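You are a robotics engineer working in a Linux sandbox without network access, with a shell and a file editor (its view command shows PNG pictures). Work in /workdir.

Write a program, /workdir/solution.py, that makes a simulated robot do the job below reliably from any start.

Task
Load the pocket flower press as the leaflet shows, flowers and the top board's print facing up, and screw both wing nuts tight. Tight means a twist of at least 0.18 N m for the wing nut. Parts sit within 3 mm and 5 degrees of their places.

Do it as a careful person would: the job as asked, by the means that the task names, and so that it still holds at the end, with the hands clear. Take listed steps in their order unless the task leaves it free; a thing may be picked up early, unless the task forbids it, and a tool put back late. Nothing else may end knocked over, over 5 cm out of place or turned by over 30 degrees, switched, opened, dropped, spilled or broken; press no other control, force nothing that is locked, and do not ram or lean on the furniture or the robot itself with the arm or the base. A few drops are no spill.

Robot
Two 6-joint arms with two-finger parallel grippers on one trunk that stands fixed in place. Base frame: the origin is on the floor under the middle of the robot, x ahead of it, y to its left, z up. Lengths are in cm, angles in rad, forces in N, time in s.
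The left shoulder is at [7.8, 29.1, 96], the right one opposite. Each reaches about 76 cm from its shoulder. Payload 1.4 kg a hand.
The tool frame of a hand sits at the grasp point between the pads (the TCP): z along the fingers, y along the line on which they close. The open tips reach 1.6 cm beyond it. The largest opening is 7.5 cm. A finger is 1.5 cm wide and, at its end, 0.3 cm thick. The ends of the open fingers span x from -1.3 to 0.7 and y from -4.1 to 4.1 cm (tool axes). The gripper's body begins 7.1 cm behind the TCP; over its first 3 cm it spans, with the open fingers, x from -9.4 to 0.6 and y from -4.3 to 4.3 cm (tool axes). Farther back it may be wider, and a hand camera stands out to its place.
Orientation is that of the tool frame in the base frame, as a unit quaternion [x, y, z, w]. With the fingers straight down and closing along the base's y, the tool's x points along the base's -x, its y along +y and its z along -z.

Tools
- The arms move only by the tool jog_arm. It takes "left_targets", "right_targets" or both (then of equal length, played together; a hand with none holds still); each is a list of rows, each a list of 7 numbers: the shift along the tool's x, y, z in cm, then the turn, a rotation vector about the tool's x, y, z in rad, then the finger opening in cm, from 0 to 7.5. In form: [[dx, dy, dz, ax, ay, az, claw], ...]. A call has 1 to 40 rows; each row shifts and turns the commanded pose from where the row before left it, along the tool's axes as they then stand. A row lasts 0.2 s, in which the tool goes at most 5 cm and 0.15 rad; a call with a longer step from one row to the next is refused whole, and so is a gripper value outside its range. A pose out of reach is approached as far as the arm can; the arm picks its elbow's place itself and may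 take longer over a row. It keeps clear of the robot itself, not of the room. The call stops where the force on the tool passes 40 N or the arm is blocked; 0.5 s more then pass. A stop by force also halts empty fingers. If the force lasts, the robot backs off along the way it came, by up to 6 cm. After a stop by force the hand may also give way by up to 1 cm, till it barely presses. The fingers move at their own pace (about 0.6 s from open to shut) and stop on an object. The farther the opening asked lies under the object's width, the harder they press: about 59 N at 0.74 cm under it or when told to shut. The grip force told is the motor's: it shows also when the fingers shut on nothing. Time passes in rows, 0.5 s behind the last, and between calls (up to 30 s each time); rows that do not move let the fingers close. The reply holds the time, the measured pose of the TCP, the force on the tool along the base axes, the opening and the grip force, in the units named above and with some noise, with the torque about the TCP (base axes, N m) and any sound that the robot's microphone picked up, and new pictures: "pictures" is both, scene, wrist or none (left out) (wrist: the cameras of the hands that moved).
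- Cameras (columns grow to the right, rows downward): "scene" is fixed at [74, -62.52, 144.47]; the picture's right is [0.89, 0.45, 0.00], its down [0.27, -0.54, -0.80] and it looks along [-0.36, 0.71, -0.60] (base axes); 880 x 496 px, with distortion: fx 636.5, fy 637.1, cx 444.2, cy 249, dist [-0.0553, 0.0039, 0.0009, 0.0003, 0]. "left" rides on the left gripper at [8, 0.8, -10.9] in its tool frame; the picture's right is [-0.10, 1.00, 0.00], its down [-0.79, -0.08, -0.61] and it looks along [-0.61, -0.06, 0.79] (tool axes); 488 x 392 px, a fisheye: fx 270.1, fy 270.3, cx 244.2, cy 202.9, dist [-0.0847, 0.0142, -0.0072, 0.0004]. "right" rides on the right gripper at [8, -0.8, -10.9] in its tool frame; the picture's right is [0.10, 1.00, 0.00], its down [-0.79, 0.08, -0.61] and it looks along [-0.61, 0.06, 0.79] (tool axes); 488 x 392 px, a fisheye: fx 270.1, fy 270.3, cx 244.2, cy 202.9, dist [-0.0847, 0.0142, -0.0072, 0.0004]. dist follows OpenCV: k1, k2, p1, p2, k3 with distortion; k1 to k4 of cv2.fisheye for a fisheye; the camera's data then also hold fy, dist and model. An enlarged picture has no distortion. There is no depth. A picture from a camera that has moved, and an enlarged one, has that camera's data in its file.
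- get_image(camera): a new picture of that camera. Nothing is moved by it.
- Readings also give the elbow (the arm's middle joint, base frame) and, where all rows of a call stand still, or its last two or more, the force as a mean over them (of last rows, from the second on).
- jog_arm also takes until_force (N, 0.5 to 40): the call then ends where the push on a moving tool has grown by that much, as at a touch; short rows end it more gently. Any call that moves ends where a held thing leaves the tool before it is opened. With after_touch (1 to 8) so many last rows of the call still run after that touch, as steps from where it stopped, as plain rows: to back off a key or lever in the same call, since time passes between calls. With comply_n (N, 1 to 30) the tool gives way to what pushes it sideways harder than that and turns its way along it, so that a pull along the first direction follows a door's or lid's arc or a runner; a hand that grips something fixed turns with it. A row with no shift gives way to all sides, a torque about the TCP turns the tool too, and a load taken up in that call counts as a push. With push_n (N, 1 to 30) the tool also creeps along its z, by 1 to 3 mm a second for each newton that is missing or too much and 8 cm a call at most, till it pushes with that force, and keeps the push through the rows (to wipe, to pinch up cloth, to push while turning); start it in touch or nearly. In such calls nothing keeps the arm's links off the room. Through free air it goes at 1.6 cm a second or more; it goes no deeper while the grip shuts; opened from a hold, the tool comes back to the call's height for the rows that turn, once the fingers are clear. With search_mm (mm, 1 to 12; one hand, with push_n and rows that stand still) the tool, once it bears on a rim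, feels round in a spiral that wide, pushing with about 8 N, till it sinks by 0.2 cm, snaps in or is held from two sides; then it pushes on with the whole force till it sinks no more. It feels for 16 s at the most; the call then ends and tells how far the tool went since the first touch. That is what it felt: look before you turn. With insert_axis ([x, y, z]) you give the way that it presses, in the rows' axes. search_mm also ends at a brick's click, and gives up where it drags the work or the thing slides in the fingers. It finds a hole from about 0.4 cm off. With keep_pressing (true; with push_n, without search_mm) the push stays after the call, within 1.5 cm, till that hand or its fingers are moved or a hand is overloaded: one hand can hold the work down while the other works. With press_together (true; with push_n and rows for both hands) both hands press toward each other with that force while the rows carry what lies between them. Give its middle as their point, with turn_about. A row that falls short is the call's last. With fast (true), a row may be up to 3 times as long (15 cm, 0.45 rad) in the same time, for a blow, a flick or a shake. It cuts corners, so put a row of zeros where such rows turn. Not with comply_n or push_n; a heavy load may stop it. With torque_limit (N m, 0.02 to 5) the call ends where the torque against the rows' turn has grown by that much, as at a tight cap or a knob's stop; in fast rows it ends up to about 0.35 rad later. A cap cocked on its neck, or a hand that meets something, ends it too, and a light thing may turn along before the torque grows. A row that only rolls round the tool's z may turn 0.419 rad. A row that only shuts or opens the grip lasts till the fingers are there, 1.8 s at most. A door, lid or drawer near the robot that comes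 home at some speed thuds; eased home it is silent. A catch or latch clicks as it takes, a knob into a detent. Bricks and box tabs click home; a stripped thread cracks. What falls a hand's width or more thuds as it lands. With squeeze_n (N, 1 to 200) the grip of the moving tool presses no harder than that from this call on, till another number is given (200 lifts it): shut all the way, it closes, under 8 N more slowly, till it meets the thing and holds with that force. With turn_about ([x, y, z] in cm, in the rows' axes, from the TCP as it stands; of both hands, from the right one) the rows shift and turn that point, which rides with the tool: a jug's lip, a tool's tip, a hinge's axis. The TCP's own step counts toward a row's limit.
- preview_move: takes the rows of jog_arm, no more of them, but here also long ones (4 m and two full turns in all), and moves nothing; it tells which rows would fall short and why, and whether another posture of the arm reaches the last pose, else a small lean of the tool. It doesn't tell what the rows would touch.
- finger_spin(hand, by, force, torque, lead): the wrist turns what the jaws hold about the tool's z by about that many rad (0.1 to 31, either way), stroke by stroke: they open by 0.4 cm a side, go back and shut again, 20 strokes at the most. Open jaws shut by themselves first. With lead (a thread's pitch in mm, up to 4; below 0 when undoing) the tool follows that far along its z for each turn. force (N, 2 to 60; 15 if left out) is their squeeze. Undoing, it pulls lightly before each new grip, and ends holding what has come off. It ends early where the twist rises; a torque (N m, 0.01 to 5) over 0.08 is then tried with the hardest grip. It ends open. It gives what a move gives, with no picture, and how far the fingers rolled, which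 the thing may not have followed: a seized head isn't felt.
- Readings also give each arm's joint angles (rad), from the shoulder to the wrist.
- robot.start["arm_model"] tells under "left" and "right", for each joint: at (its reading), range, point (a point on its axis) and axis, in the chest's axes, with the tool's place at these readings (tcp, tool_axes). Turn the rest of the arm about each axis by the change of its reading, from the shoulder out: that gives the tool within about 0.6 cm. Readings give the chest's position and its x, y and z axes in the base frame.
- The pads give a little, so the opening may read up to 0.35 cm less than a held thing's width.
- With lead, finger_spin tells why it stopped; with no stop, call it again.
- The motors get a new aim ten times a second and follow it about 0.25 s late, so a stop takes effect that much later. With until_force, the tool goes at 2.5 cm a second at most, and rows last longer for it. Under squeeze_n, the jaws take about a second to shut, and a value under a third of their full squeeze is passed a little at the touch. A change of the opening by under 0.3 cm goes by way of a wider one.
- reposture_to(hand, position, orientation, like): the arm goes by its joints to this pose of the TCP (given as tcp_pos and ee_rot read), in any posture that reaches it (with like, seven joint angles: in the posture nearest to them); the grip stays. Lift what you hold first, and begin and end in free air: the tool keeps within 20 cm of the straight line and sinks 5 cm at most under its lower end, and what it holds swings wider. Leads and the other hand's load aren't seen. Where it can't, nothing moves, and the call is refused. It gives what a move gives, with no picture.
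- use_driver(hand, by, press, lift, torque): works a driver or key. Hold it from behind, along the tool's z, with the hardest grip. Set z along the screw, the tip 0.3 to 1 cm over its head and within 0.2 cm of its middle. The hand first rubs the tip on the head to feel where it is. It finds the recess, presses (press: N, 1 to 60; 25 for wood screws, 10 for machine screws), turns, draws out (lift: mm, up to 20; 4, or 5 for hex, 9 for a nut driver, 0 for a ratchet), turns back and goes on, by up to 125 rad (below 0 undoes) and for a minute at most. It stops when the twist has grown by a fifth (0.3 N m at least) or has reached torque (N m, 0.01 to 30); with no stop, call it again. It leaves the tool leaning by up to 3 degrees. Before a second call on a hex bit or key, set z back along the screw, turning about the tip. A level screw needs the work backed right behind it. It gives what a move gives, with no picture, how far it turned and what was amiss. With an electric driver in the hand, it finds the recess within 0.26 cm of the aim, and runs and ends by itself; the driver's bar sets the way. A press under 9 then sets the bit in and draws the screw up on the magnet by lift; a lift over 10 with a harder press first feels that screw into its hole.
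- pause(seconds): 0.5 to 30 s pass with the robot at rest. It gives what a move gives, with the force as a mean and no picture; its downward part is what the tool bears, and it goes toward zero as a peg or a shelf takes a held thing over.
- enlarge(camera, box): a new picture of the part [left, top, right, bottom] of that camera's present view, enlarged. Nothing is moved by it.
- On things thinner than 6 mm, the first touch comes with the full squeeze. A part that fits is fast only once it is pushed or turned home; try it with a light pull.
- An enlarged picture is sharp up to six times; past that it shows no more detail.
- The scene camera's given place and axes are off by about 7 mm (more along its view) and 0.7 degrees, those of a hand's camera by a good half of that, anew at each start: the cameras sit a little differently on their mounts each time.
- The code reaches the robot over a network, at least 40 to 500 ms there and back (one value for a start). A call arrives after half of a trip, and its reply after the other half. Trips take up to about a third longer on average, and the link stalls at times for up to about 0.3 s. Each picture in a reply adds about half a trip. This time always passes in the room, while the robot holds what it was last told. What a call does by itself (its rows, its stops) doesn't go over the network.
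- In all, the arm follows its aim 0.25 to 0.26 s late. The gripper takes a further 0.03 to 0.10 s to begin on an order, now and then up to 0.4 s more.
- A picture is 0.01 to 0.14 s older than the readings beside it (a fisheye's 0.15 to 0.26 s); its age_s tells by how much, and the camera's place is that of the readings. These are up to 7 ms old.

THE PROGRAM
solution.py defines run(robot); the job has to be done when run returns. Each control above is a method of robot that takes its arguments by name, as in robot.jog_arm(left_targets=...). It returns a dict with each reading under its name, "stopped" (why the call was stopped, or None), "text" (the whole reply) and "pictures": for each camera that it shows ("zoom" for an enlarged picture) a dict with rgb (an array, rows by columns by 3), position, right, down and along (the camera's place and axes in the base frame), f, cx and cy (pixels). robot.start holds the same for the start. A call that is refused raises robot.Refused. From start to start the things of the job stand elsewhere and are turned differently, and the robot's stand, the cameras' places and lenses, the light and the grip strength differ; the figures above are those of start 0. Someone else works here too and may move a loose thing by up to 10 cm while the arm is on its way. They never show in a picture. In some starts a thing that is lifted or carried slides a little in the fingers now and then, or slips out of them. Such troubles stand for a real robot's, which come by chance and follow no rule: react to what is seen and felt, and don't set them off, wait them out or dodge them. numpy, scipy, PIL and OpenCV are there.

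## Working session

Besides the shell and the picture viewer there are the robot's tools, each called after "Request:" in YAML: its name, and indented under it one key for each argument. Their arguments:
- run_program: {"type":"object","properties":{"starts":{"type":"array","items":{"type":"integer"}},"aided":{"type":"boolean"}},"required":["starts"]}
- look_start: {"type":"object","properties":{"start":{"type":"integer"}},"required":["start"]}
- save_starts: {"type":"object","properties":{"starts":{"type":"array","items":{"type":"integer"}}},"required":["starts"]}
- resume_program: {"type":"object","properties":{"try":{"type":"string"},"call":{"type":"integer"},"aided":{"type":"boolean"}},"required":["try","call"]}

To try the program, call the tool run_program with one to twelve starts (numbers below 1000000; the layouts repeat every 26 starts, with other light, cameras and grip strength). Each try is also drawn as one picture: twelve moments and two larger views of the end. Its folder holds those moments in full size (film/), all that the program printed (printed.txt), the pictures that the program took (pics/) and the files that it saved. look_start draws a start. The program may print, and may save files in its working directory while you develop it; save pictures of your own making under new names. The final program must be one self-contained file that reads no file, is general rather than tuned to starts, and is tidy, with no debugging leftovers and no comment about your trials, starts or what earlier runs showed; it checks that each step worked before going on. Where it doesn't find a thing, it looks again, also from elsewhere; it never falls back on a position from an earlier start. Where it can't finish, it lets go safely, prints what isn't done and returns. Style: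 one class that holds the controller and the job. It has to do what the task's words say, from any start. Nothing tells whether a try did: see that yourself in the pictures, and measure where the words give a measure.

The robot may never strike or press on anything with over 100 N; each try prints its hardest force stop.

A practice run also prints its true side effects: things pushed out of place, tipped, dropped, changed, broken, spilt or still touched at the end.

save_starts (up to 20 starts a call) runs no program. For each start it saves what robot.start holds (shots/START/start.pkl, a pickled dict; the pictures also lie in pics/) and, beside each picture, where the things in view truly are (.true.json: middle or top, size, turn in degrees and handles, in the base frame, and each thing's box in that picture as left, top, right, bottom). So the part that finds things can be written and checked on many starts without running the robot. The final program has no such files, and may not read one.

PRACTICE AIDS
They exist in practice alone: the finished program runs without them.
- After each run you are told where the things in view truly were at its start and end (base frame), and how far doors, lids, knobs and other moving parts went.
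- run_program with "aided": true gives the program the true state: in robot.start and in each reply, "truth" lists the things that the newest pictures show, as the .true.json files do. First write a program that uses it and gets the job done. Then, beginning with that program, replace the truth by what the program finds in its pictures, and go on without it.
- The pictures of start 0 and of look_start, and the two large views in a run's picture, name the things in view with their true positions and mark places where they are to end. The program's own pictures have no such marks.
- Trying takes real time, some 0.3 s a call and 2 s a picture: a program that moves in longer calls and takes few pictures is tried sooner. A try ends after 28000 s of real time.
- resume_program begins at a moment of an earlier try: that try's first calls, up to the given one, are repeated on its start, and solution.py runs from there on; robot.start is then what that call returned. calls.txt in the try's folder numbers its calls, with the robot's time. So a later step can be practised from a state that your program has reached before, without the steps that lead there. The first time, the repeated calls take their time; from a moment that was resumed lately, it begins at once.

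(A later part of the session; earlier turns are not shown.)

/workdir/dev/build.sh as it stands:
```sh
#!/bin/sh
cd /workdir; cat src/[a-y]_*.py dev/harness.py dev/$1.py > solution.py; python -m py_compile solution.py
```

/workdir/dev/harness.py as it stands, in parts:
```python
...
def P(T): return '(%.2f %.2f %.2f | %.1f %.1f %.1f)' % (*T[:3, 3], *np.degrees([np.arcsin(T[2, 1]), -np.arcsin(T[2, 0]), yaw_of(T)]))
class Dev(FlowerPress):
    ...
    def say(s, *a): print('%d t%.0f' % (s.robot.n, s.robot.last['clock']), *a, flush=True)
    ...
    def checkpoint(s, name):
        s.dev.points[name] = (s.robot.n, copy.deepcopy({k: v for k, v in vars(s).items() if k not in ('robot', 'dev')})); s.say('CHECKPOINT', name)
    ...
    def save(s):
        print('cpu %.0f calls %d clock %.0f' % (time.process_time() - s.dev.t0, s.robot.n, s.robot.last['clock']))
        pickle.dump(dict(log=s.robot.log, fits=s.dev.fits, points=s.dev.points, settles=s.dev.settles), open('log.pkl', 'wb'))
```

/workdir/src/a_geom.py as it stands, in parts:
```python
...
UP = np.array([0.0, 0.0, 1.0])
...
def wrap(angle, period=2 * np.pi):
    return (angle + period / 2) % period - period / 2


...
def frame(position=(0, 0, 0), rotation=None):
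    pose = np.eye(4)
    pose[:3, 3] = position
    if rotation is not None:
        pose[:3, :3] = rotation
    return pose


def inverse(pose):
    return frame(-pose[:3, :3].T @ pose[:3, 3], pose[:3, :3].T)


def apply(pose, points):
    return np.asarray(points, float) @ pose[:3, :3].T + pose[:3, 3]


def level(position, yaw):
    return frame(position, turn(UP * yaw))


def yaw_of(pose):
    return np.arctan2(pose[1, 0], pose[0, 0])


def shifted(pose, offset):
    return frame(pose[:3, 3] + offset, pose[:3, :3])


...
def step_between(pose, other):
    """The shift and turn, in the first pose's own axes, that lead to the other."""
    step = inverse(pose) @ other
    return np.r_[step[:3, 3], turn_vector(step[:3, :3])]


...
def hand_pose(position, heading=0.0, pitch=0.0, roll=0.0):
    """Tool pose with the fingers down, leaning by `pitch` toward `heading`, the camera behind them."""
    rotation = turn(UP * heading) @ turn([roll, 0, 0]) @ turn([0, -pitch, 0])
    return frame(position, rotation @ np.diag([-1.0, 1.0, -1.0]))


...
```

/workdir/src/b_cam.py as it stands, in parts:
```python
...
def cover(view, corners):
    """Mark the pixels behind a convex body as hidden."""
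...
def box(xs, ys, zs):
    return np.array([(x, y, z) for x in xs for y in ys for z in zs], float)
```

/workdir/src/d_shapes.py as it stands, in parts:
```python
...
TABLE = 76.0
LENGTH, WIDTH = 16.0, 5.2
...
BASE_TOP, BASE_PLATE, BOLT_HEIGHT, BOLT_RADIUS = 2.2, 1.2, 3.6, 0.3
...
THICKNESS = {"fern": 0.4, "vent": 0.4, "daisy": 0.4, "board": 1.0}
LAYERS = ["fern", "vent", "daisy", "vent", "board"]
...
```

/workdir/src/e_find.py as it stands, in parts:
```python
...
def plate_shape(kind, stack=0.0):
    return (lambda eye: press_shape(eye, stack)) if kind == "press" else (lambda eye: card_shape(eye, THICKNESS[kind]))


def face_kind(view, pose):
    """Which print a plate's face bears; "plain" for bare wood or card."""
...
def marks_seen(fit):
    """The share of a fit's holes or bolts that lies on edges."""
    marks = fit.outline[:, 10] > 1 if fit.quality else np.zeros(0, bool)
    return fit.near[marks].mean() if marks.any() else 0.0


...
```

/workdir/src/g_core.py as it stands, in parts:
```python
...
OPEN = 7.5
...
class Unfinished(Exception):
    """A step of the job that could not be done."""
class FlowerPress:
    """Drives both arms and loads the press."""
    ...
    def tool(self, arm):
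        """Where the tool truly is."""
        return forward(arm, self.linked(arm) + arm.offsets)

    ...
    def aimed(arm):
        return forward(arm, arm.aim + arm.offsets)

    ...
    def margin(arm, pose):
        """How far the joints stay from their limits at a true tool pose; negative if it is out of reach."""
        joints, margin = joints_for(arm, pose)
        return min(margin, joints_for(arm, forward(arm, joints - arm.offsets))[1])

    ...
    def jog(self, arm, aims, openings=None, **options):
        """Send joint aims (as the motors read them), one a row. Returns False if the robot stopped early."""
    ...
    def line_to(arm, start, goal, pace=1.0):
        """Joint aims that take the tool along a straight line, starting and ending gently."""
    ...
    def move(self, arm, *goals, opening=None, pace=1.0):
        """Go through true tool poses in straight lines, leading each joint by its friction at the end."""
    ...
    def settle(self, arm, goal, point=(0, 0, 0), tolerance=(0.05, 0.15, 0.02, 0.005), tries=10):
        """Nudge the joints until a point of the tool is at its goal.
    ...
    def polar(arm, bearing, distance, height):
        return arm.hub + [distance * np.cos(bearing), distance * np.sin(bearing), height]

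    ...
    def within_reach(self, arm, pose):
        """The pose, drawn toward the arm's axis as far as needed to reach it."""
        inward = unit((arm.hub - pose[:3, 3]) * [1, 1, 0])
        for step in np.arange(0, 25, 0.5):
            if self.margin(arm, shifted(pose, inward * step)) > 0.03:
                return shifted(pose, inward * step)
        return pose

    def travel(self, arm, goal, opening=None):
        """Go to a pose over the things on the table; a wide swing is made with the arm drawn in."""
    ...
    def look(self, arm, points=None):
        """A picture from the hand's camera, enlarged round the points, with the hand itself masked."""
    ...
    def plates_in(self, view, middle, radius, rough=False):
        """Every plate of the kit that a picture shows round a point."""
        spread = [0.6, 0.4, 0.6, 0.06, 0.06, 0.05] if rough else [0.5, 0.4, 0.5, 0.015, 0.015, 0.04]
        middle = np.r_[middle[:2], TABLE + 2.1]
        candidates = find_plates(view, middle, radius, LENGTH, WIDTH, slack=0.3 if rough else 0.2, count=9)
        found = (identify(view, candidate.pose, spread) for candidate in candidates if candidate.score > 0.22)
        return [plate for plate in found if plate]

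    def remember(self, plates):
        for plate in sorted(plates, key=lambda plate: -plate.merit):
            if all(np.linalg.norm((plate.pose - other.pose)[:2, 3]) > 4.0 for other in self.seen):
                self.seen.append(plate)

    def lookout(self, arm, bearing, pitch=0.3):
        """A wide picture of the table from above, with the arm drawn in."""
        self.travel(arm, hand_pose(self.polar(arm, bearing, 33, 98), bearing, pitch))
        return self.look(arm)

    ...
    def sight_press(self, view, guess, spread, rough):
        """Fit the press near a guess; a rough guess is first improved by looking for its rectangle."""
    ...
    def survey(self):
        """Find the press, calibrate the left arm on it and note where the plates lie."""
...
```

```bash
cd /workdir; cat > src/h_cards.py <<'E'

    # ---- cards and top board ---------------------------------------------------------------------------------

    def search(self, kind):
        """Look over the table until a plate of this kind shows. Earlier sightings of the kind are forgotten."""
        self.seen = [plate for plate in self.seen if plate.kind != kind]
        likely = (0.25, -0.1, -0.5, -0.85, 0.55) if kind in ("daisy", "board") else (-0.55, -0.8, -0.3, 0.1, -1.05)
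        for pitch in (0.3, 0.55, 0.05):
            for bearing in likely:
                view = self.lookout(self.left, bearing, pitch)
                plates = self.plates_in(view, self.polar(self.left, bearing, 40 + 25 * pitch, 0), 38)
                self.remember(plate for plate in plates if (plate.kind == "press") != self.off_press(plate.pose) or plate.kind == kind == "press")
                if any(plate.kind == kind for plate in self.seen):
                    return
        raise Unfinished(f"the {kind} was not found")

    def off_press(self, pose):
        return np.linalg.norm((pose - self.press)[:2, 3]) > 2.5

    def facing(self, arm, pose):
        """The same plate pose with its x pointing away from the arm."""
        away = np.cos(yaw_of(pose) - self.bearing(arm, pose[:3, 3])[0]) >= 0
        return pose if away else pose @ level((0, 0, 0), np.pi)

    @staticmethod
    def holding(spot, pitch, depth, heading=0.0, roll=0.0):
        """The tool pose that has a spot between the pads and the shorter fingertip `depth` below it."""
        pose = hand_pose((0, 0, 0), heading, pitch, roll)
        along = 1.6 - (depth - 0.62 * np.sin(pitch)) / np.cos(pitch)
        return shifted(pose, spot - apply(pose, (0, 0, along)))

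    def card_grips(self, arm, card, thickness):
        """Ways to take a card, plainest first: the pose to come down in, the pose to close in, the card's pose then."""
        side = np.sign(wrap(self.bearing(arm, card[:3, 3])[0] - yaw_of(card)))
        room = card[2, 3] - thickness / 2 - TABLE
        depth = min(0.55 + thickness / 8, room)
        options = [(pitch + 1.5 * roll + 0.9 * slant + 2.5 * back, *np.radians([pitch, roll, slant]), back)
                   for pitch in range(12, 56, 3) for roll in ((0, 6, 11) if room > 1.5 else (0,))
                   for slant in (0, 15, 27) for back in (3.0, 5.0, 6.0, 7.0) if back < 7.3 - slant / 20]
        for _, pitch, roll, slant, back in sorted(options):
            spot = np.array([-back, 0, -thickness / 2])
            dip = depth + WIDTH / 2 * np.sin(roll) * 0.9
            first = card @ self.holding(spot, pitch, dip, side * slant, side * roll)
            if self.margin(arm, first) < 0.05 or self.margin(arm, shifted(first, UP * 2)) < 0.01:
                continue
            turned = card @ level((0, 0, 0), side * slant)
            last = turned @ self.holding(spot, pitch, dip, 0, side * roll)
            placed = self.facing(arm, self.press) @ inverse(turned) @ last
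            if min(self.margin(arm, shifted(placed, UP * height)) for height in (0, 5)) > 0.08:
                yield Record(first=first, last=last, card=turned, slant=slant, pitch=pitch, roll=roll, back=back)

    def sight_card(self, arm, kind, guess):
        """The pose of a card that lies near `guess`, or None."""
        view = self.look(arm, apply(guess, box((-10, 10), (-4.5, 4.5), (0, -1))))
        fit = self.fit(view, plate_shape(kind), guess, [0.5, 0.4, 0.3, 0.015, 0.015, 0.04], (24, 8, 4))
        wanted = "plain" if kind == "vent" else kind
        if fit.quality > 0.45 and marks_seen(fit) > 0.6 and face_kind(view, fit.pose) == wanted:
            return fit.pose
        plates = [plate for plate in self.plates_in(self.look(arm), guess[:3, 3], 22) if plate.kind == kind and self.off_press(plate.pose)]
        return min(plates, key=lambda plate: np.linalg.norm((plate.pose - guess)[:2, 3])).pose if plates else None

    def take_card(self, arm, kind):
        """Grip a card across its width and lift it. Returns whether it is in the hand."""
        if not any(plate.kind == kind for plate in self.seen):
            self.search(kind)
        plate = max((plate for plate in self.seen if plate.kind == kind), key=lambda plate: plate.merit)
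        self.seen.remove(plate)
        card, steady = level(plate.pose[:3, 3], yaw_of(plate.pose)), False
        for _ in range(4):
            card = self.facing(arm, card)
            grip = next(self.card_grips(arm, card, THICKNESS[kind]), None)
            if grip is None:
                raise Unfinished(f"the {kind} lies out of reach")
            if steady:
                break
            self.travel(arm, self.within_reach(arm, shifted(grip.first, UP * 6)), OPEN)
            guess, card = card, self.sight_card(arm, kind, card)
            if card is None:
                return False
            steady = np.linalg.norm((card - guess)[:2, 3]) < 2.0
        self.grip_used = grip
        self.move(arm, shifted(grip.first, UP * 2))
        self.settle(arm, shifted(grip.first, UP * 2), tolerance=(0.15, 0.4, 0.02, 0.015), tries=3)
        self.move(arm, grip.first, pace=0.5)
        self.settle(arm, grip.first, tolerance=(0.2, 0.12, 0.02, 0.02), tries=4)
        if grip.slant:
            aims = self.line_to(arm, arm.aim, grip.last, 0.2)
            self.jog(arm, aims, np.linspace(OPEN, WIDTH + 0.8, len(aims)))
        self.grip(arm, 0.0, CARD_SQUEEZE)
        if not WIDTH - 0.5 < arm.width < WIDTH + 0.5:
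            self.grip(arm, OPEN)
            self.move(arm, self.within_reach(arm, shifted(grip.last, UP * 6)))
            return False
        arm.held = Record(kind=kind, pose=inverse(self.tool(arm)) @ grip.card)
        arm.held.pose[1, 3] = -np.sin(0) * 0 + arm.held.pose[1, 3]
        self.move(arm, shifted(grip.last, UP * 1.5), self.within_reach(arm, shifted(grip.last, UP * 6)), pace=0.7)
        return self.see_card(arm, [0.4, 0.3, 0.3, 0.04, 0.06, 0.04], (30, 10, 4)) is not None

    def see_card(self, arm, spread, reaches, also=()):
        """Measure how the card lies in the fingers. Returns the picture with the card masked, or None if it's gone."""
        thickness = THICKNESS[arm.held.kind]
        corners = box((-8.1, 8.1), (-2.7, 2.7), (0.05, -thickness - 0.05))
        view = self.look(arm, np.vstack([apply(self.tool(arm) @ arm.held.pose, corners * 1.1), *also]))
        fit = self.fit(view, plate_shape(arm.held.kind), view.tool @ arm.held.pose, spread, reaches)
        if fit.quality < 0.45 or marks_seen(fit) < 0.4:
            return None
        arm.held.pose = inverse(view.tool) @ fit.pose
        cover(view, apply(fit.pose, corners))
        return view

    def lower_over_bolt(self, arm, goal, point):
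        """Bring a held part from above down past the bolt's tip; `goal` is the tool's pose as the two just meet."""
        self.move(arm, shifted(goal, UP * 0.45), pace=0.5)
        self.settle(arm, shifted(goal, UP * 0.35), point, (0.04, 0.12, 0.02, 0.004))
        for height in (0.12, -0.12, -0.4):
            self.settle(arm, shifted(goal, UP * height), point, (0.05, 0.1, 0.03, 0.005), tries=4 if height > 0 else 3)
        return apply(self.tool(arm), point)[2] < apply(goal, point)[2] - 0.25

    def thread_card(self, arm):
        """Pass the held card over both bolts and let go of it on the stack."""
        thickness, outline = THICKNESS[arm.held.kind], box((-9, 9), (-3.6, 3.6), (0, 4))

        def tool_for(height, aside=0.0):
            return self.press @ frame((0, aside, height + thickness)) @ inverse(arm.held.pose)

        for _ in range(4):
            self.press = self.facing(arm, self.press)
            inward = -np.sign(self.press[0, 1])
            self.travel(arm, tool_for(BOLT_HEIGHT + 2.0, 8.5 * inward))
            view = self.see_card(arm, [0.3, 0.2, 0.3, 0.03, 0.05, 0.02], (16, 6, 4), [apply(self.press, outline)])
            if view is None:
                return False
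            fit = self.sight_press(view, self.press, [0.3, 0.3, 0.1, 0.003, 0.003, 0.03], False)
            if fit is None:
                raise Unfinished("press lost")
            self.press = fit.pose
            self.move(arm, tool_for(BOLT_HEIGHT + 0.9))
            view = self.see_card(arm, [0.2, 0.1, 0.2, 0.02, 0.03, 0.01], (10, 4), [apply(self.press, outline)])
            if view is None:
                return False
            fit = self.fit(view, plate_shape("press", self.stack), self.press, [0.05, 0.05, 0.03, 0.001, 0.001, 0.002], (6, 4))
            self.near_fit = (self.press, fit)
            if self.lower_over_bolt(arm, tool_for(BOLT_HEIGHT), arm.held.pose[:3, 3]):
                self.move(arm, tool_for(self.stack + 0.35), pace=0.3)
                self.let_go = self.tool(arm) @ arm.held.pose
                self.grip(arm, OPEN)
                self.move(arm, shifted(self.aimed(arm), UP * 7))
                arm.held = None
                return True
            self.move(arm, tool_for(BOLT_HEIGHT + 2.0))
        raise Unfinished("could not thread")

    def lay(self, kind):
        arm = self.left
        for _ in range(4):
            if self.take_card(arm, kind) and self.thread_card(arm):
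                self.stack += THICKNESS[kind]
                view = self.look(arm, apply(self.press, box((-9.5, 9.5), (-4, 4), (0, 4))))
                fit = self.sight_press(view, self.press, [0.3, 0.3, 0.1, 0.003, 0.003, 0.03], False)
                if fit:
                    self.press = fit.pose
                return
            raise Unfinished("dev stop")
E
sed -i 's/^CARRY = 86.0 .*/&\nCARD_SQUEEZE = 8.0/' src/g_core.py
sed -i '/arm.held.pose\[1, 3\] = -np.sin/d' src/h_cards.py
cat >> dev/harness.py <<'E'
    def take_card(s, arm, kind):
        r = FlowerPress.take_card(s, arm, kind); g = getattr(s, 'grip_used', None)
        s.say('take', kind, r, g and 'pitch %.0f roll %.0f slant %.0f back %.1f' % (*np.degrees([g.pitch, g.roll, g.slant]), g.back), 'w', arm.width, s.robot.last[arm.side+'_finger_force'], 'inhand', arm.held and step_between(inverse(g.last) @ g.card, arm.held.pose) * [1, 1, 1, 57, 57, 57]); return r
    def lower_over_bolt(s, arm, goal, point, *a):
        k = len(s.dev.settles); r = FlowerPress.lower_over_bolt(s, arm, goal, point, *a)
        nf = getattr(s, 'near_fit', None)
        s.say('lower', r, 'near', nf and step_between(nf[0], nf[1].pose)[[0, 1, 5]] * [10, 10, 57], nf and round(nf[1].quality, 2), *[(n, (e[:3] * 10).round(1).tolist()) for _, n, _, _, e in s.dev.settles[k:]]); return r
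E
cat > dev/e6.py <<'E'
def run(robot):
    s=Dev(robot)
    try:
        s.survey()
        for i,k in enumerate(LAYERS):
            s.checkpoint('card%d'%i); p=s.press; s.lay(k); s.say('laid',k,'let go',P(s.let_go),'press',P(s.press))
        s.checkpoint('stacked')
    except Unfinished as e: s.say('UNFINISHED',e)
    finally: s.save()
E
dev/build.sh e6
```

```text
(no output)
```

Request:
run_program:
  starts: [2,21]
  aided: true

```text
start 2: the program ran to its end; ended at 121 s after 67 calls; force stops 0; side effects: pp vent0 is still touched; picture: runs/009_start2/film.png
truly, at the start (base frame, cm): pocket press base middle [43.1, 6.4, 78.9], turned -46.0 degrees; fern blotter middle [60.9, -2.6, 77.8], turned -42.0 degrees; vent card middle [49.5, 12.4, 77.8], turned -48.0 degrees; daisy blotter middle [35.5, 31.0, 77.8], turned -34.0 degrees; vent card middle [32.2, 2.6, 77.8], turned -46.0 degrees; top board middle [43.9, 37.9, 78.1], turned -49.0 degrees; thick washer middle [51.3, -12.6, 78.0], turned -58.0 degrees; thick washer middle [54.3, -17.3, 78.0], turned -58.0 degrees; wing nut middle [55.1, -10.2, 77.7], turned -58.0 degrees; wing nut middle [58.1, -15.0, 77.7], turned -58.0 degrees; paper cup middle [30.9, 49.4, 80.5], turned 135.0 degrees; drying rest middle [35.5, 31.0, 76.8], turned -34.0 degrees; petal card middle [44.2, 51.2, 76.1], turned 133.0 degrees; drying rest middle [43.9, 37.9, 76.8], turned -49.0 degrees; waxed sheet middle [26.9, 24.0, 76.0], turned 135.0 degrees; ruled pad middle [3.3, 56.9, 76.2], turned 138.0 degrees
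truly, at the end (base frame, cm): pocket press base middle [43.1, 6.3, 78.9], turned -46.0 degrees; fern blotter middle [43.2, 6.3, 78.4], turned -46.0 degrees; vent card middle [36.6, 0.8, 83.8], turned -46.0 degrees; daisy blotter middle [35.5, 31.0, 77.8], turned -34.0 degrees; vent card middle [32.2, 2.6, 77.8], turned -46.0 degrees; top board middle [43.9, 37.9, 78.1], turned -49.0 degrees; thick washer middle [51.3, -12.6, 78.0], turned -58.0 degrees; thick washer middle [54.3, -17.3, 78.0], turned -58.0 degrees; wing nut middle [55.1, -10.2, 77.7], turned -58.0 degrees; wing nut middle [58.1, -15.0, 77.7], turned -58.0 degrees; drying rest middle [32.2, 2.6, 76.8], turned -46.0 degrees; drying rest middle [49.5, 12.4, 76.8], turned -48.0 degrees; waxed sheet middle [26.9, 24.0, 76.0], turned 135.0 degrees; peg board middle [54.7, -13.8, 77.0], turned -58.0 degrees; drying rest middle [60.9, -2.6, 76.8], turned -42.0 degrees; drying rest middle [35.5, 31.0, 76.8], turned -34.0 degrees
   >> 3 get_image ['taken']
20 t40 CHECKPOINT card0
32 t64 take fern True pitch 30 roll 0 slant 0 back 3.0 w 5.18 7.2 inhand [ 0.52  0.02  0.82 -1.4  -0.43  0.33]
51 t93 lower True near [-0.22  0.12 -0.04] 0.67 (5, [-0.3, -0.3, 0.5]) (4, [-0.7, 1.1, -0.4]) (2, [0.5, -0.4, 0.3]) (3, [-0.1, 0.4, -0.1])
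55 t100 laid fern let go (43.21 5.88 79.67 | -0.1 -0.4 -46.1) press (43.01 6.06 78.31 | -0.4 -0.1 -46.4)
55 t100 CHECKPOINT card1
65 t116 take vent True pitch 12 roll 0 slant 0 back 3.0 w 5.15 10.2 inhand [-0.01  0.   -0.04 -0.55  0.14 -0.02]
67 t121 UNFINISHED press lost
cpu 10 calls 67 clock 121

start 21: the program ran to its end; ended at 71 s after 33 calls; force stops 0; side effects: pp fern is still touched; picture: runs/009_start21/film.png
truly, at the start (base frame, cm): pocket press base middle [40.6, 4.3, 78.9], turned -44.0 degrees; fern blotter middle [57.2, -5.1, 77.8], turned -28.0 degrees; vent card middle [47.1, 11.2, 77.8], turned -50.0 degrees; daisy blotter middle [31.7, 30.4, 77.8], turned -45.0 degrees; vent card middle [30.9, -2.6, 77.8], turned -36.0 degrees; top board middle [41.1, 34.5, 78.1], turned -47.0 degrees; thick washer middle [45.0, -17.4, 78.0], turned -37.0 degrees; thick washer middle [49.5, -20.8, 78.0], turned -37.0 degrees; wing nut middle [47.6, -13.9, 77.7], turned -37.0 degrees; wing nut middle [52.1, -17.2, 77.7], turned -37.0 degrees; waxed sheet middle [23.3, 20.5, 76.0], turned 135.0 degrees; drying rest middle [47.1, 11.2, 76.8], turned -50.0 degrees; drying rest middle [31.7, 30.4, 76.8], turned -45.0 degrees; drying rest middle [41.1, 34.5, 76.8], turned -47.0 degrees; peg board middle [48.5, -17.3, 77.0], turned -37.0 degrees; paper cup middle [27.4, 45.8, 80.5], turned 135.0 degrees
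truly, at the end (base frame, cm): pocket press base middle [40.6, 4.3, 78.9], turned -44.0 degrees; fern blotter middle [34.6, -1.4, 83.8], turned -44.0 degrees; vent card middle [47.1, 11.2, 77.8], turned -50.0 degrees; daisy blotter middle [31.7, 30.4, 77.8], turned -45.0 degrees; vent card middle [30.9, -2.6, 77.8], turned -36.0 degrees; top board middle [41.1, 34.5, 78.1], turned -47.0 degrees; thick washer middle [45.0, -17.4, 78.0], turned -37.0 degrees; thick washer middle [49.5, -20.8, 78.0], turned -37.0 degrees; wing nut middle [47.6, -13.9, 77.7], turned -37.0 degrees; wing nut middle [52.1, -17.2, 77.7], turned -37.0 degrees; drying rest middle [30.9, -2.6, 76.8], turned -36.0 degrees; waxed sheet middle [23.3, 20.5, 76.0], turned 135.0 degrees; drying rest middle [47.1, 11.2, 76.8], turned -50.0 degrees; peg board middle [48.5, -17.3, 77.0], turned -37.0 degrees; drying rest middle [57.2, -5.1, 76.8], turned -28.0 degrees; press leaflet middle [68.2, 15.3, 88.4], turned -35.0 degrees
   >> 3 get_image ['taken']
20 t41 CHECKPOINT card0
31 t64 take fern True pitch 18 roll 0 slant 0 back 6.0 w 5.18 6.7 inhand [ 0.29 -0.02  0.35  0.06 -0.21 -0.3 ]
33 t70 UNFINISHED press lost
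cpu 9 calls 33 clock 70
```

```bash
cd /workdir; ls; ls src dev runs; wc -l src/*.py dev/*.py; cat dev/build.sh
```

```text
__pycache__
dev
pics
runs
shots
solution.py
src
start0
dev:
a.png
build.sh
e1.py
e2.py
e3.py
e4.py
e5.py
e6.py
fits.py
harness.py
jt.py
kin.py
leaf.py
lib0.py
lib1.py
lm.py
m0.png
m12.png
m18.png
m24.png
m6.png
mont.py
moves.py
obs.pkl
obs2.pkl
reach.py
t1.py
t10.py
t11.py
t12.py
t13.py
t14.py
t15.py
t16.py
t17.py
t18.py
t19.py
t2.py
t20.py
t21.pkl
t21.py
t3.py
t4.py
t5.py
t6.py
t7.py
t8.py
t9.py
t_ik.py
vis.py

runs:
003_start0
004_start0
005_start0
005_start13
005_start3
005_start6
006_start2
006_start21
006_start4
007_start2
007_start4
008_start2
008_start21
008_start3
008_start6
009_start2
009_start21

src:
a_geom.py
b_cam.py
c_fit.py
d_shapes.py
e_find.py
g_core.py
h_cards.py
   129 src/a_geom.py
    66 src/b_cam.py
   145 src/c_fit.py
    58 src/d_shapes.py
   110 src/e_find.py
   354 src/g_core.py
   162 src/h_cards.py
    32 dev/e1.py
    48 dev/e2.py
    34 dev/e3.py
    17 dev/e4.py
    14 dev/e5.py
     9 dev/e6.py
    25 dev/fits.py
    46 dev/harness.py
    12 dev/jt.py
    44 dev/kin.py
    15 dev/leaf.py
    40 dev/lib0.py
    57 dev/lib1.py
    15 dev/lm.py
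    15 dev/mont.py
    10 dev/moves.py
    19 dev/reach.py
    13 dev/t1.py
    16 dev/t10.py
    11 dev/t11.py
    13 dev/t12.py
    13 dev/t13.py
    18 dev/t14.py
    48 dev/t15.py
     5 dev/t16.py
    23 dev/t17.py
    18 dev/t18.py
    24 dev/t19.py
    26 dev/t2.py
    19 dev/t20.py
    30 dev/t21.py
    17 dev/t3.py
    39 dev/t4.py
    15 dev/t5.py
    16 dev/t6.py
    19 dev/t7.py
    16 dev/t8.py
     8 dev/t9.py
     9 dev/t_ik.py
    25 dev/vis.py
  1917 total
#!/bin/sh
cd /workdir; cat src/[a-y]_*.py dev/harness.py dev/$1.py > solution.py; python -m py_compile solution.py
```

```bash
cd /workdir; cat src/a_geom.py src/b_cam.py src/c_fit.py
```

```text
import time
from types import SimpleNamespace as Record

import cv2
import numpy as np
from scipy import ndimage
from scipy.optimize import least_squares
from scipy.spatial.transform import Rotation

UP = np.array([0.0, 0.0, 1.0])
JOINTS = [0, 1, 3, 4, 5, 6]


def unit(v):
    return v / np.maximum(np.linalg.norm(v, axis=-1, keepdims=True), 1e-12)


def wrap(angle, period=2 * np.pi):
    return (angle + period / 2) % period - period / 2


def turn(vector):
    """Rotation matrix of a rotation vector."""
    return cv2.Rodrigues(np.asarray(vector, float))[0]


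def turn_vector(matrix):
    return Rotation.from_matrix(matrix).as_rotvec()


def frame(position=(0, 0, 0), rotation=None):
    pose = np.eye(4)
    pose[:3, 3] = position
    if rotation is not None:
        pose[:3, :3] = rotation
    return pose


def inverse(pose):
    return frame(-pose[:3, :3].T @ pose[:3, 3], pose[:3, :3].T)


def apply(pose, points):
    return np.asarray(points, float) @ pose[:3, :3].T + pose[:3, 3]


def level(position, yaw):
    return frame(position, turn(UP * yaw))


def yaw_of(pose):
    return np.arctan2(pose[1, 0], pose[0, 0])


def shifted(pose, offset):
    return frame(pose[:3, 3] + offset, pose[:3, :3])


def nudged(pose, step):
    return pose @ frame(step[:3], turn(step[3:]))


def step_between(pose, other):
    """The shift and turn, in the first pose's own axes, that lead to the other."""
    step = inverse(pose) @ other
    return np.r_[step[:3, 3], turn_vector(step[:3, :3])]


def difference(goal, pose):
    """The shift and turn, in base axes, that lead from a pose to its goal."""
    return np.r_[goal[:3, 3] - pose[:3, 3], turn_vector(goal[:3, :3] @ pose[:3, :3].T)]


def hand_pose(position, heading=0.0, pitch=0.0, roll=0.0):
    """Tool pose with the fingers down, leaning by `pitch` toward `heading`, the camera behind them."""
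    rotation = turn(UP * heading) @ turn([roll, 0, 0]) @ turn([0, -pitch, 0])
    return frame(position, rotation @ np.diag([-1.0, 1.0, -1.0]))


def angle_about(axis, a, b):
    return np.arctan2(axis @ np.cross(a, b), a @ b - (a @ axis) * (b @ axis))


def arm_geometry(model, chest):
    arm = Record(at=np.array(model["at"])[JOINTS], limits=np.array(model["range"])[JOINTS],
                 points=np.array(model["point"])[JOINTS] + chest, axes=unit(np.array(model["axis"])[JOINTS]),
                 tool=frame(np.array(model["tcp"]) + chest,
                            Rotation.from_matrix(np.array(model["tool_axes"]).T).as_matrix()))
    arm.wrist = arm.points[5] + arm.axes[5] * ((arm.points[4] - arm.points[5]) @ arm.axes[5])
    return arm


def forward(arm, joints, with_jacobian=False):
    pose, points, axes = np.eye(4), [], []
    for point, axis, angle in zip(arm.points, arm.axes, joints - arm.at):
        points.append(apply(pose, point))
        axes.append(pose[:3, :3] @ axis)
        rotation = turn(axis * angle)
        pose = pose @ frame(point - rotation @ point, rotation)
    pose = pose @ arm.tool
    if with_jacobian:
        return pose, np.vstack([np.cross(axes, pose[:3, 3] - np.array(points)).T, np.array(axes).T])
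    return pose


def joints_for(arm, pose):
    """Closed-form joint angles for a tool pose, and how far (rad) they stay from limits and full stretch."""
    (foot, shoulder, elbow, hinge), (swivel, pitch, _, _, tilt, roll) = arm.points[:4], arm.axes
    move = pose @ inverse(arm.tool)
    wrist = apply(move, arm.wrist)
    q1 = angle_about(swivel, arm.wrist - foot, wrist - foot)
    back = turn(-swivel * q1)
    wrist, rotation = foot + back @ (wrist - foot), back @ move[:3, :3]
    tilt_now = unit(np.cross(pitch, rotation @ roll)) * np.sign(tilt @ np.cross(pitch, roll))
    total = angle_about(pitch, tilt, tilt_now)
    lean = turn(pitch * total)
    q5 = angle_about(tilt_now, lean @ roll, rotation @ roll)
    q6 = angle_about(roll, tilt, turn(-tilt * q5) @ lean.T @ rotation @ tilt)
    span = wrist - lean @ (arm.wrist - hinge) - shoulder
    upper, lower = elbow - shoulder, hinge - elbow
    a, b = np.linalg.norm(upper), np.linalg.norm(lower)
    cosine = (span @ span - a * a - b * b) / (2 * a * b)
    bend = np.arccos(np.clip(cosine, -1, 1))
    q3 = bend - angle_about(pitch, upper, lower)
    q2 = angle_about(pitch, upper + turn(pitch * q3) @ lower, span)
    joints = arm.at + [q1, q2, q3, wrap(total - q2 - q3), q5, q6]
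    joints[5] = wrap(joints[5])
    stretch = (0.985 - cosine) * 2
    return joints, min(stretch, np.min(joints - arm.limits[:, 0]), np.min(arm.limits[:, 1] - joints))


def lens(view, x, y):
    """Distorted image-plane coordinates of the ideal ones."""
    r2 = x * x + y * y
    if view.model == "fisheye":
        radius = np.sqrt(r2) + 1e-12
        angle = np.arctan(radius)
        scale = angle * np.polyval([*view.dist[3::-1], 1.0], angle ** 2) / radius
        return x * scale, y * scale
    if view.model == "radial":
        k1, k2, p1, p2, k3 = view.dist
        r2 = np.minimum(r2, 1.5)
        scale = 1 + r2 * (k1 + r2 * (k2 + r2 * k3))
        return (x * scale + 2 * p1 * x * y + p2 * (r2 + 2 * x * x),
                y * scale + 2 * p2 * x * y + p1 * (r2 + 2 * y * y))
    return x, y


def make_view(picture):
    axes = np.column_stack([picture["right"], picture["down"], picture["along"]])
    return Record(pose=frame(picture["position"], Rotation.from_matrix(axes).as_matrix()),
                  focal=np.array([picture["f"], picture.get("fy", picture["f"])]),
                  centre=np.array([picture["cx"], picture["cy"]]), model=picture.get("model"),
                  dist=picture.get("dist"), size=np.array(picture["rgb"].shape[1::-1]),
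                  image=picture["rgb"].astype(np.float32) + 12, hidden=None, rgb=picture["rgb"])


def tones(logarithms):
    """Brightness, redness and yellowness from the logarithms of red, green and blue."""
    return logarithms @ np.float32([[0.25, 1.8, 0.0], [0.5, -1.8, 1.5], [0.25, 0.0, -1.5]])


def project(view, points):
    local = (np.asarray(points, float) - view.pose[:3, 3]) @ view.pose[:3, :3]
    depth = np.maximum(local[..., 2], 1e-3)
    return np.stack(lens(view, local[..., 0] / depth, local[..., 1] / depth), -1) * view.focal + view.centre


def ray(view, pixels):
    wanted = (np.asarray(pixels, float) - view.centre) / view.focal
    ideal = wanted.copy()
    for _ in range(40 if view.model else 0):
        ideal += wanted - np.stack(lens(view, ideal[..., 0], ideal[..., 1]), -1)
    return unit(np.concatenate([ideal, np.ones_like(ideal[..., :1])], -1)) @ view.pose[:3, :3].T


def on_plane(view, pixels, height):
    direction = ray(view, pixels)
    return view.pose[:3, 3] + direction * (height - view.pose[2, 3]) / direction[..., 2:]


def cover(view, corners):
    """Mark the pixels behind a convex body as hidden."""
    corners = np.asarray(corners, float)
    shares = np.linspace(0, 1, 6)[:, None, None, None]
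    points = (shares * corners[:, None] + (1 - shares) * corners[None]).reshape(-1, 3)
    points = points[(points - view.pose[:3, 3]) @ view.pose[:3, 2] > 1]
    if view.hidden is None:
        view.hidden = np.zeros(view.image.shape[:2], np.float32)
    if len(points):
        cv2.fillConvexPoly(view.hidden, cv2.convexHull(np.clip(project(view, points), -8000, 8000).astype(np.int32)), 1.0)


def box(xs, ys, zs):
    return np.array([(x, y, z) for x in xs for y in ys for z in zs], float)


# An outline is an array of rows: point (3), tangent (3), outward direction (3), plain band behind it (cm), weight.
def line(start, end, outward, band=0.0, weight=1.0, spacing=0.25):
    start, end = np.asarray(start, float), np.asarray(end, float)
    count = max(2, int(np.linalg.norm(end - start) / spacing))
    points = start + np.outer((np.arange(count) + 0.5) / count, end - start)
    return np.hstack([points, np.tile([*unit(end - start), *outward, band, weight], (count, 1))])


def arc(centre, radius, count, band=0.0, weight=1.0, sense=1, facing=None, limit=0.15):
    """A level circle, or the part of it that faces one way; sense -1 makes it the rim of a hole."""
    angles = (np.arange(count) + 0.5) * 2 * np.pi / count
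    radial = np.column_stack([np.cos(angles), np.sin(angles), np.zeros(count)])
    rows = np.hstack([centre + radius * radial, np.cross(UP, radial), sense * radial, np.tile([band, weight], (count, 1))])
    return rows if facing is None else rows[radial[:, :2] @ unit(facing[:2]) > limit]


def cylinder_sides(eye, foot, radius, height, weight=1.0, spacing=0.2):
    side = unit(np.cross(UP, eye - foot))
    return np.vstack([line(foot + s * side * radius, foot + s * side * radius + UP * height, s * side, 0, weight, spacing)
                      for s in (1, -1)])


def slab(eye, length, width, thickness, band=0.3, spacing=0.25):
    """Edges of a plate whose top face is centred on the origin."""
    edges = []
    for outward, half, along in (((1, 0, 0), length / 2, width), ((-1, 0, 0), length / 2, width),
                                 ((0, 1, 0), width / 2, length), ((0, -1, 0), width / 2, length)):
        outward = np.array(outward, float)
        middle, reach = outward * half, np.cross(UP, outward) * (along / 2 - 0.2)
        step = spacing * (1.0 if along == width else 1.5)
        side_shows = thickness * (eye - middle) @ outward / max(eye[2], 1.0)
        if side_shows > 0.015:
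            low = middle - UP * thickness
            edges.append(line(low - reach, low + reach, outward, 0.0 if side_shows > 0.1 else band, 0.5, step))
        if not 0.015 < side_shows <= 0.1:
            edges.append(line(middle - reach, middle + reach, outward, band, 1.0 if side_shows <= 0.1 else 0.6, step))
    return np.vstack(edges)


def moved(outline, pose):
    rotation = pose[:3, :3].T
    return np.hstack([apply(pose, outline[:, :3]), outline[:, 3:6] @ rotation, outline[:, 6:9] @ rotation, outline[:, 9:]])


def sample(image, pixels):
    pixels = np.asarray(pixels, np.float32)
    flat = pixels.reshape(-1, pixels.shape[-2], 2)
    values = cv2.remap(image, flat[..., 0], flat[..., 1], cv2.INTER_LINEAR, borderMode=cv2.BORDER_REPLICATE)
    return values.reshape(pixels.shape[:-1] + image.shape[2:])


def edge_profiles(view, outline, pose, reach):
    """Edge strength across each outline point, and how the point moves across its edge with pose and focal length."""
    def pixels(points, at=pose):
        return project(view, apply(at, points))

    points = outline[:, :3]
    here = pixels(points)
    tangent = unit(pixels(points + 0.01 * outline[:, 3:6]) - here)
    normal = tangent[:, ::-1] * [1, -1]
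    scale = np.sum((pixels(points + 0.01 * outline[:, 6:9]) - here) * normal, 1) / 0.01
    normal *= np.where(scale < 0, -1, 1)[:, None]
    seen = np.all((here > 3) & (here < view.size - 4), 1)
    if view.hidden is not None:
        seen &= sample(view.hidden, here[None])[0] < 0.05
    if seen.sum() < 4:
        return None
    slopes = np.column_stack([np.sum((pixels(points, nudged(pose, step)) - here) * normal, 1) / 1e-3
                              for step in np.eye(6) * 1e-3] + [np.sum((here - view.centre) * normal, 1)])
    here, tangent, normal, scale, slopes, outline = (a[seen] for a in (here, tangent, normal, scale, slopes, outline))
    margin = 16
    offsets = np.arange(-reach - margin, reach + margin + 1)
    grid = here[:, None] + normal[:, None] * offsets[None, :, None]
    profile = np.mean([sample(view.image, grid + tangent[:, None] * k) for k in (-2, -1, 0, 1, 2)], 0)
    change = ndimage.gaussian_filter1d(profile, 1.0, axis=1, order=1)
    surround = ndimage.gaussian_filter1d(profile, 4.0, axis=1)
    contrast = np.linalg.norm(tones(change / surround), axis=2)
    steepness = contrast * surround.mean(2)
    strength = contrast ** 2 / (contrast ** 2 + 0.03 ** 2)
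    if view.hidden is not None:
        strength *= sample(view.hidden, grid) < 0.05
    total = np.cumsum(strength, 1)
    band = np.clip(outline[:, 9] * np.abs(scale), 2, margin - 5).astype(int)[:, None]
    index = np.arange(margin, margin + 2 * reach + 1)[None].repeat(len(here), 0)
    behind = (np.take_along_axis(total, index - 4, 1) - np.take_along_axis(total, index - 4 - band, 1)) / band
    merit = strength[:, margin:-margin] * (1 - np.minimum(1.5 * behind, 0.9) * (outline[:, 9:10] > 0))
    left, middle, right = (steepness[:, margin + k:steepness.shape[1] - margin + k] for k in (-1, 0, 1))
    merit = np.where((middle >= left) & (middle > right), merit, 0.0)
    exact = offsets[margin:-margin] + 0.5 * (right - left) / np.maximum(2 * middle - left - right, 1e-9)
    best = np.argsort(-merit, 1)[:, :5]
    return slopes, np.take_along_axis(exact, best, 1), np.take_along_axis(merit, best, 1), outline


def solve_edges(slopes, offsets, merit, weight, information, pull, draws):
    """The pose step that puts most outline points on edges: random minimal sets, then reweighted least squares."""
    count = len(slopes)

    def support(steps, width):
        miss = offsets[None] - (steps @ slopes.T)[:, :, None]
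        near = merit[None] * np.exp(-0.5 * (miss / width) ** 2)
        pick = near.argmax(2)
        return near.max(2), offsets[np.arange(count)[None], pick]

    def score(steps, width):
        return support(steps, width)[0] @ weight - 0.5 * np.einsum("ki,ij,kj->k", steps - pull, information, steps - pull)

    steps = np.zeros((1, 6))
    if draws:
        random = np.random.default_rng(0)
        leverage = np.einsum("ni,ij,nj->n", slopes, np.linalg.inv(slopes.T @ slopes + information), slopes)
        chance = (merit ** 3 * leverage[:, None]).ravel() + 1e-12
        rows, columns = np.divmod(random.choice(chance.size, (draws, 7), p=chance / chance.sum()), merit.shape[1])
        a = slopes[rows]
        right = np.einsum("kni,kn->ki", a, offsets[rows, columns]) + information @ pull
        steps = np.vstack([steps, np.linalg.solve(a.transpose(0, 2, 1) @ a + information, right[..., None])[..., 0]])
        steps = steps[np.argsort(-score(steps, 2.5))[:24]]
    for width in (2.5, 2.0, 1.5, 1.2, 1.0, 0.8, 0.8):
        near, target = support(steps, width)
        weighted = (near * weight)[:, :, None] * slopes[None]
        normal = weighted.transpose(0, 2, 1) @ slopes + information
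        steps = np.linalg.solve(normal, (np.einsum("kni,kn->ki", weighted, target) + information @ pull)[..., None])[..., 0]
    best = np.argmax(score(steps, 1.0))
    near, target = support(steps[best:best + 1], 1.2)
    return steps[best], near[0], target[0] - slopes @ steps[best], normal[best]


def fit_shape(views, shape, guess, spread, reaches=(24, 8, 4)):
    """Fit a shape's outline to pictures. `spread` holds the guess's doubt along and about the shape's own axes.

    Returns the pose, the share of the outline that lies on edges, the remaining doubt and the matched edges.
    """
    information, pose = np.diag(1 / np.square(spread)), guess
    for reach in reaches:
        outlines = [shape(apply(inverse(pose), view.pose[:3, 3])) for view in views]
        parts = [part for part in (edge_profiles(*pair, pose, reach) for pair in zip(views, outlines)) if part]
        if not parts:
            return Record(pose=guess, quality=0.0, shown=0.0, doubt=np.array(spread, float))
        slopes, offsets, merit, outline = (np.concatenate(a) for a in zip(*parts))
        pull, weight = step_between(pose, guess), outline[:, 10]
        step, near, miss, normal = solve_edges(slopes[:, :6], offsets, merit, weight, information, pull, 1500 if reach > 5 else 0)
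        pose = nudged(pose, step)
    return Record(pose=pose, quality=near @ weight / weight.sum(), shown=len(outline) / sum(map(len, outlines)),
                  doubt=np.sqrt(np.diag(np.linalg.inv(normal))), outline=outline, near=near, miss=miss, slopes=slopes)
```

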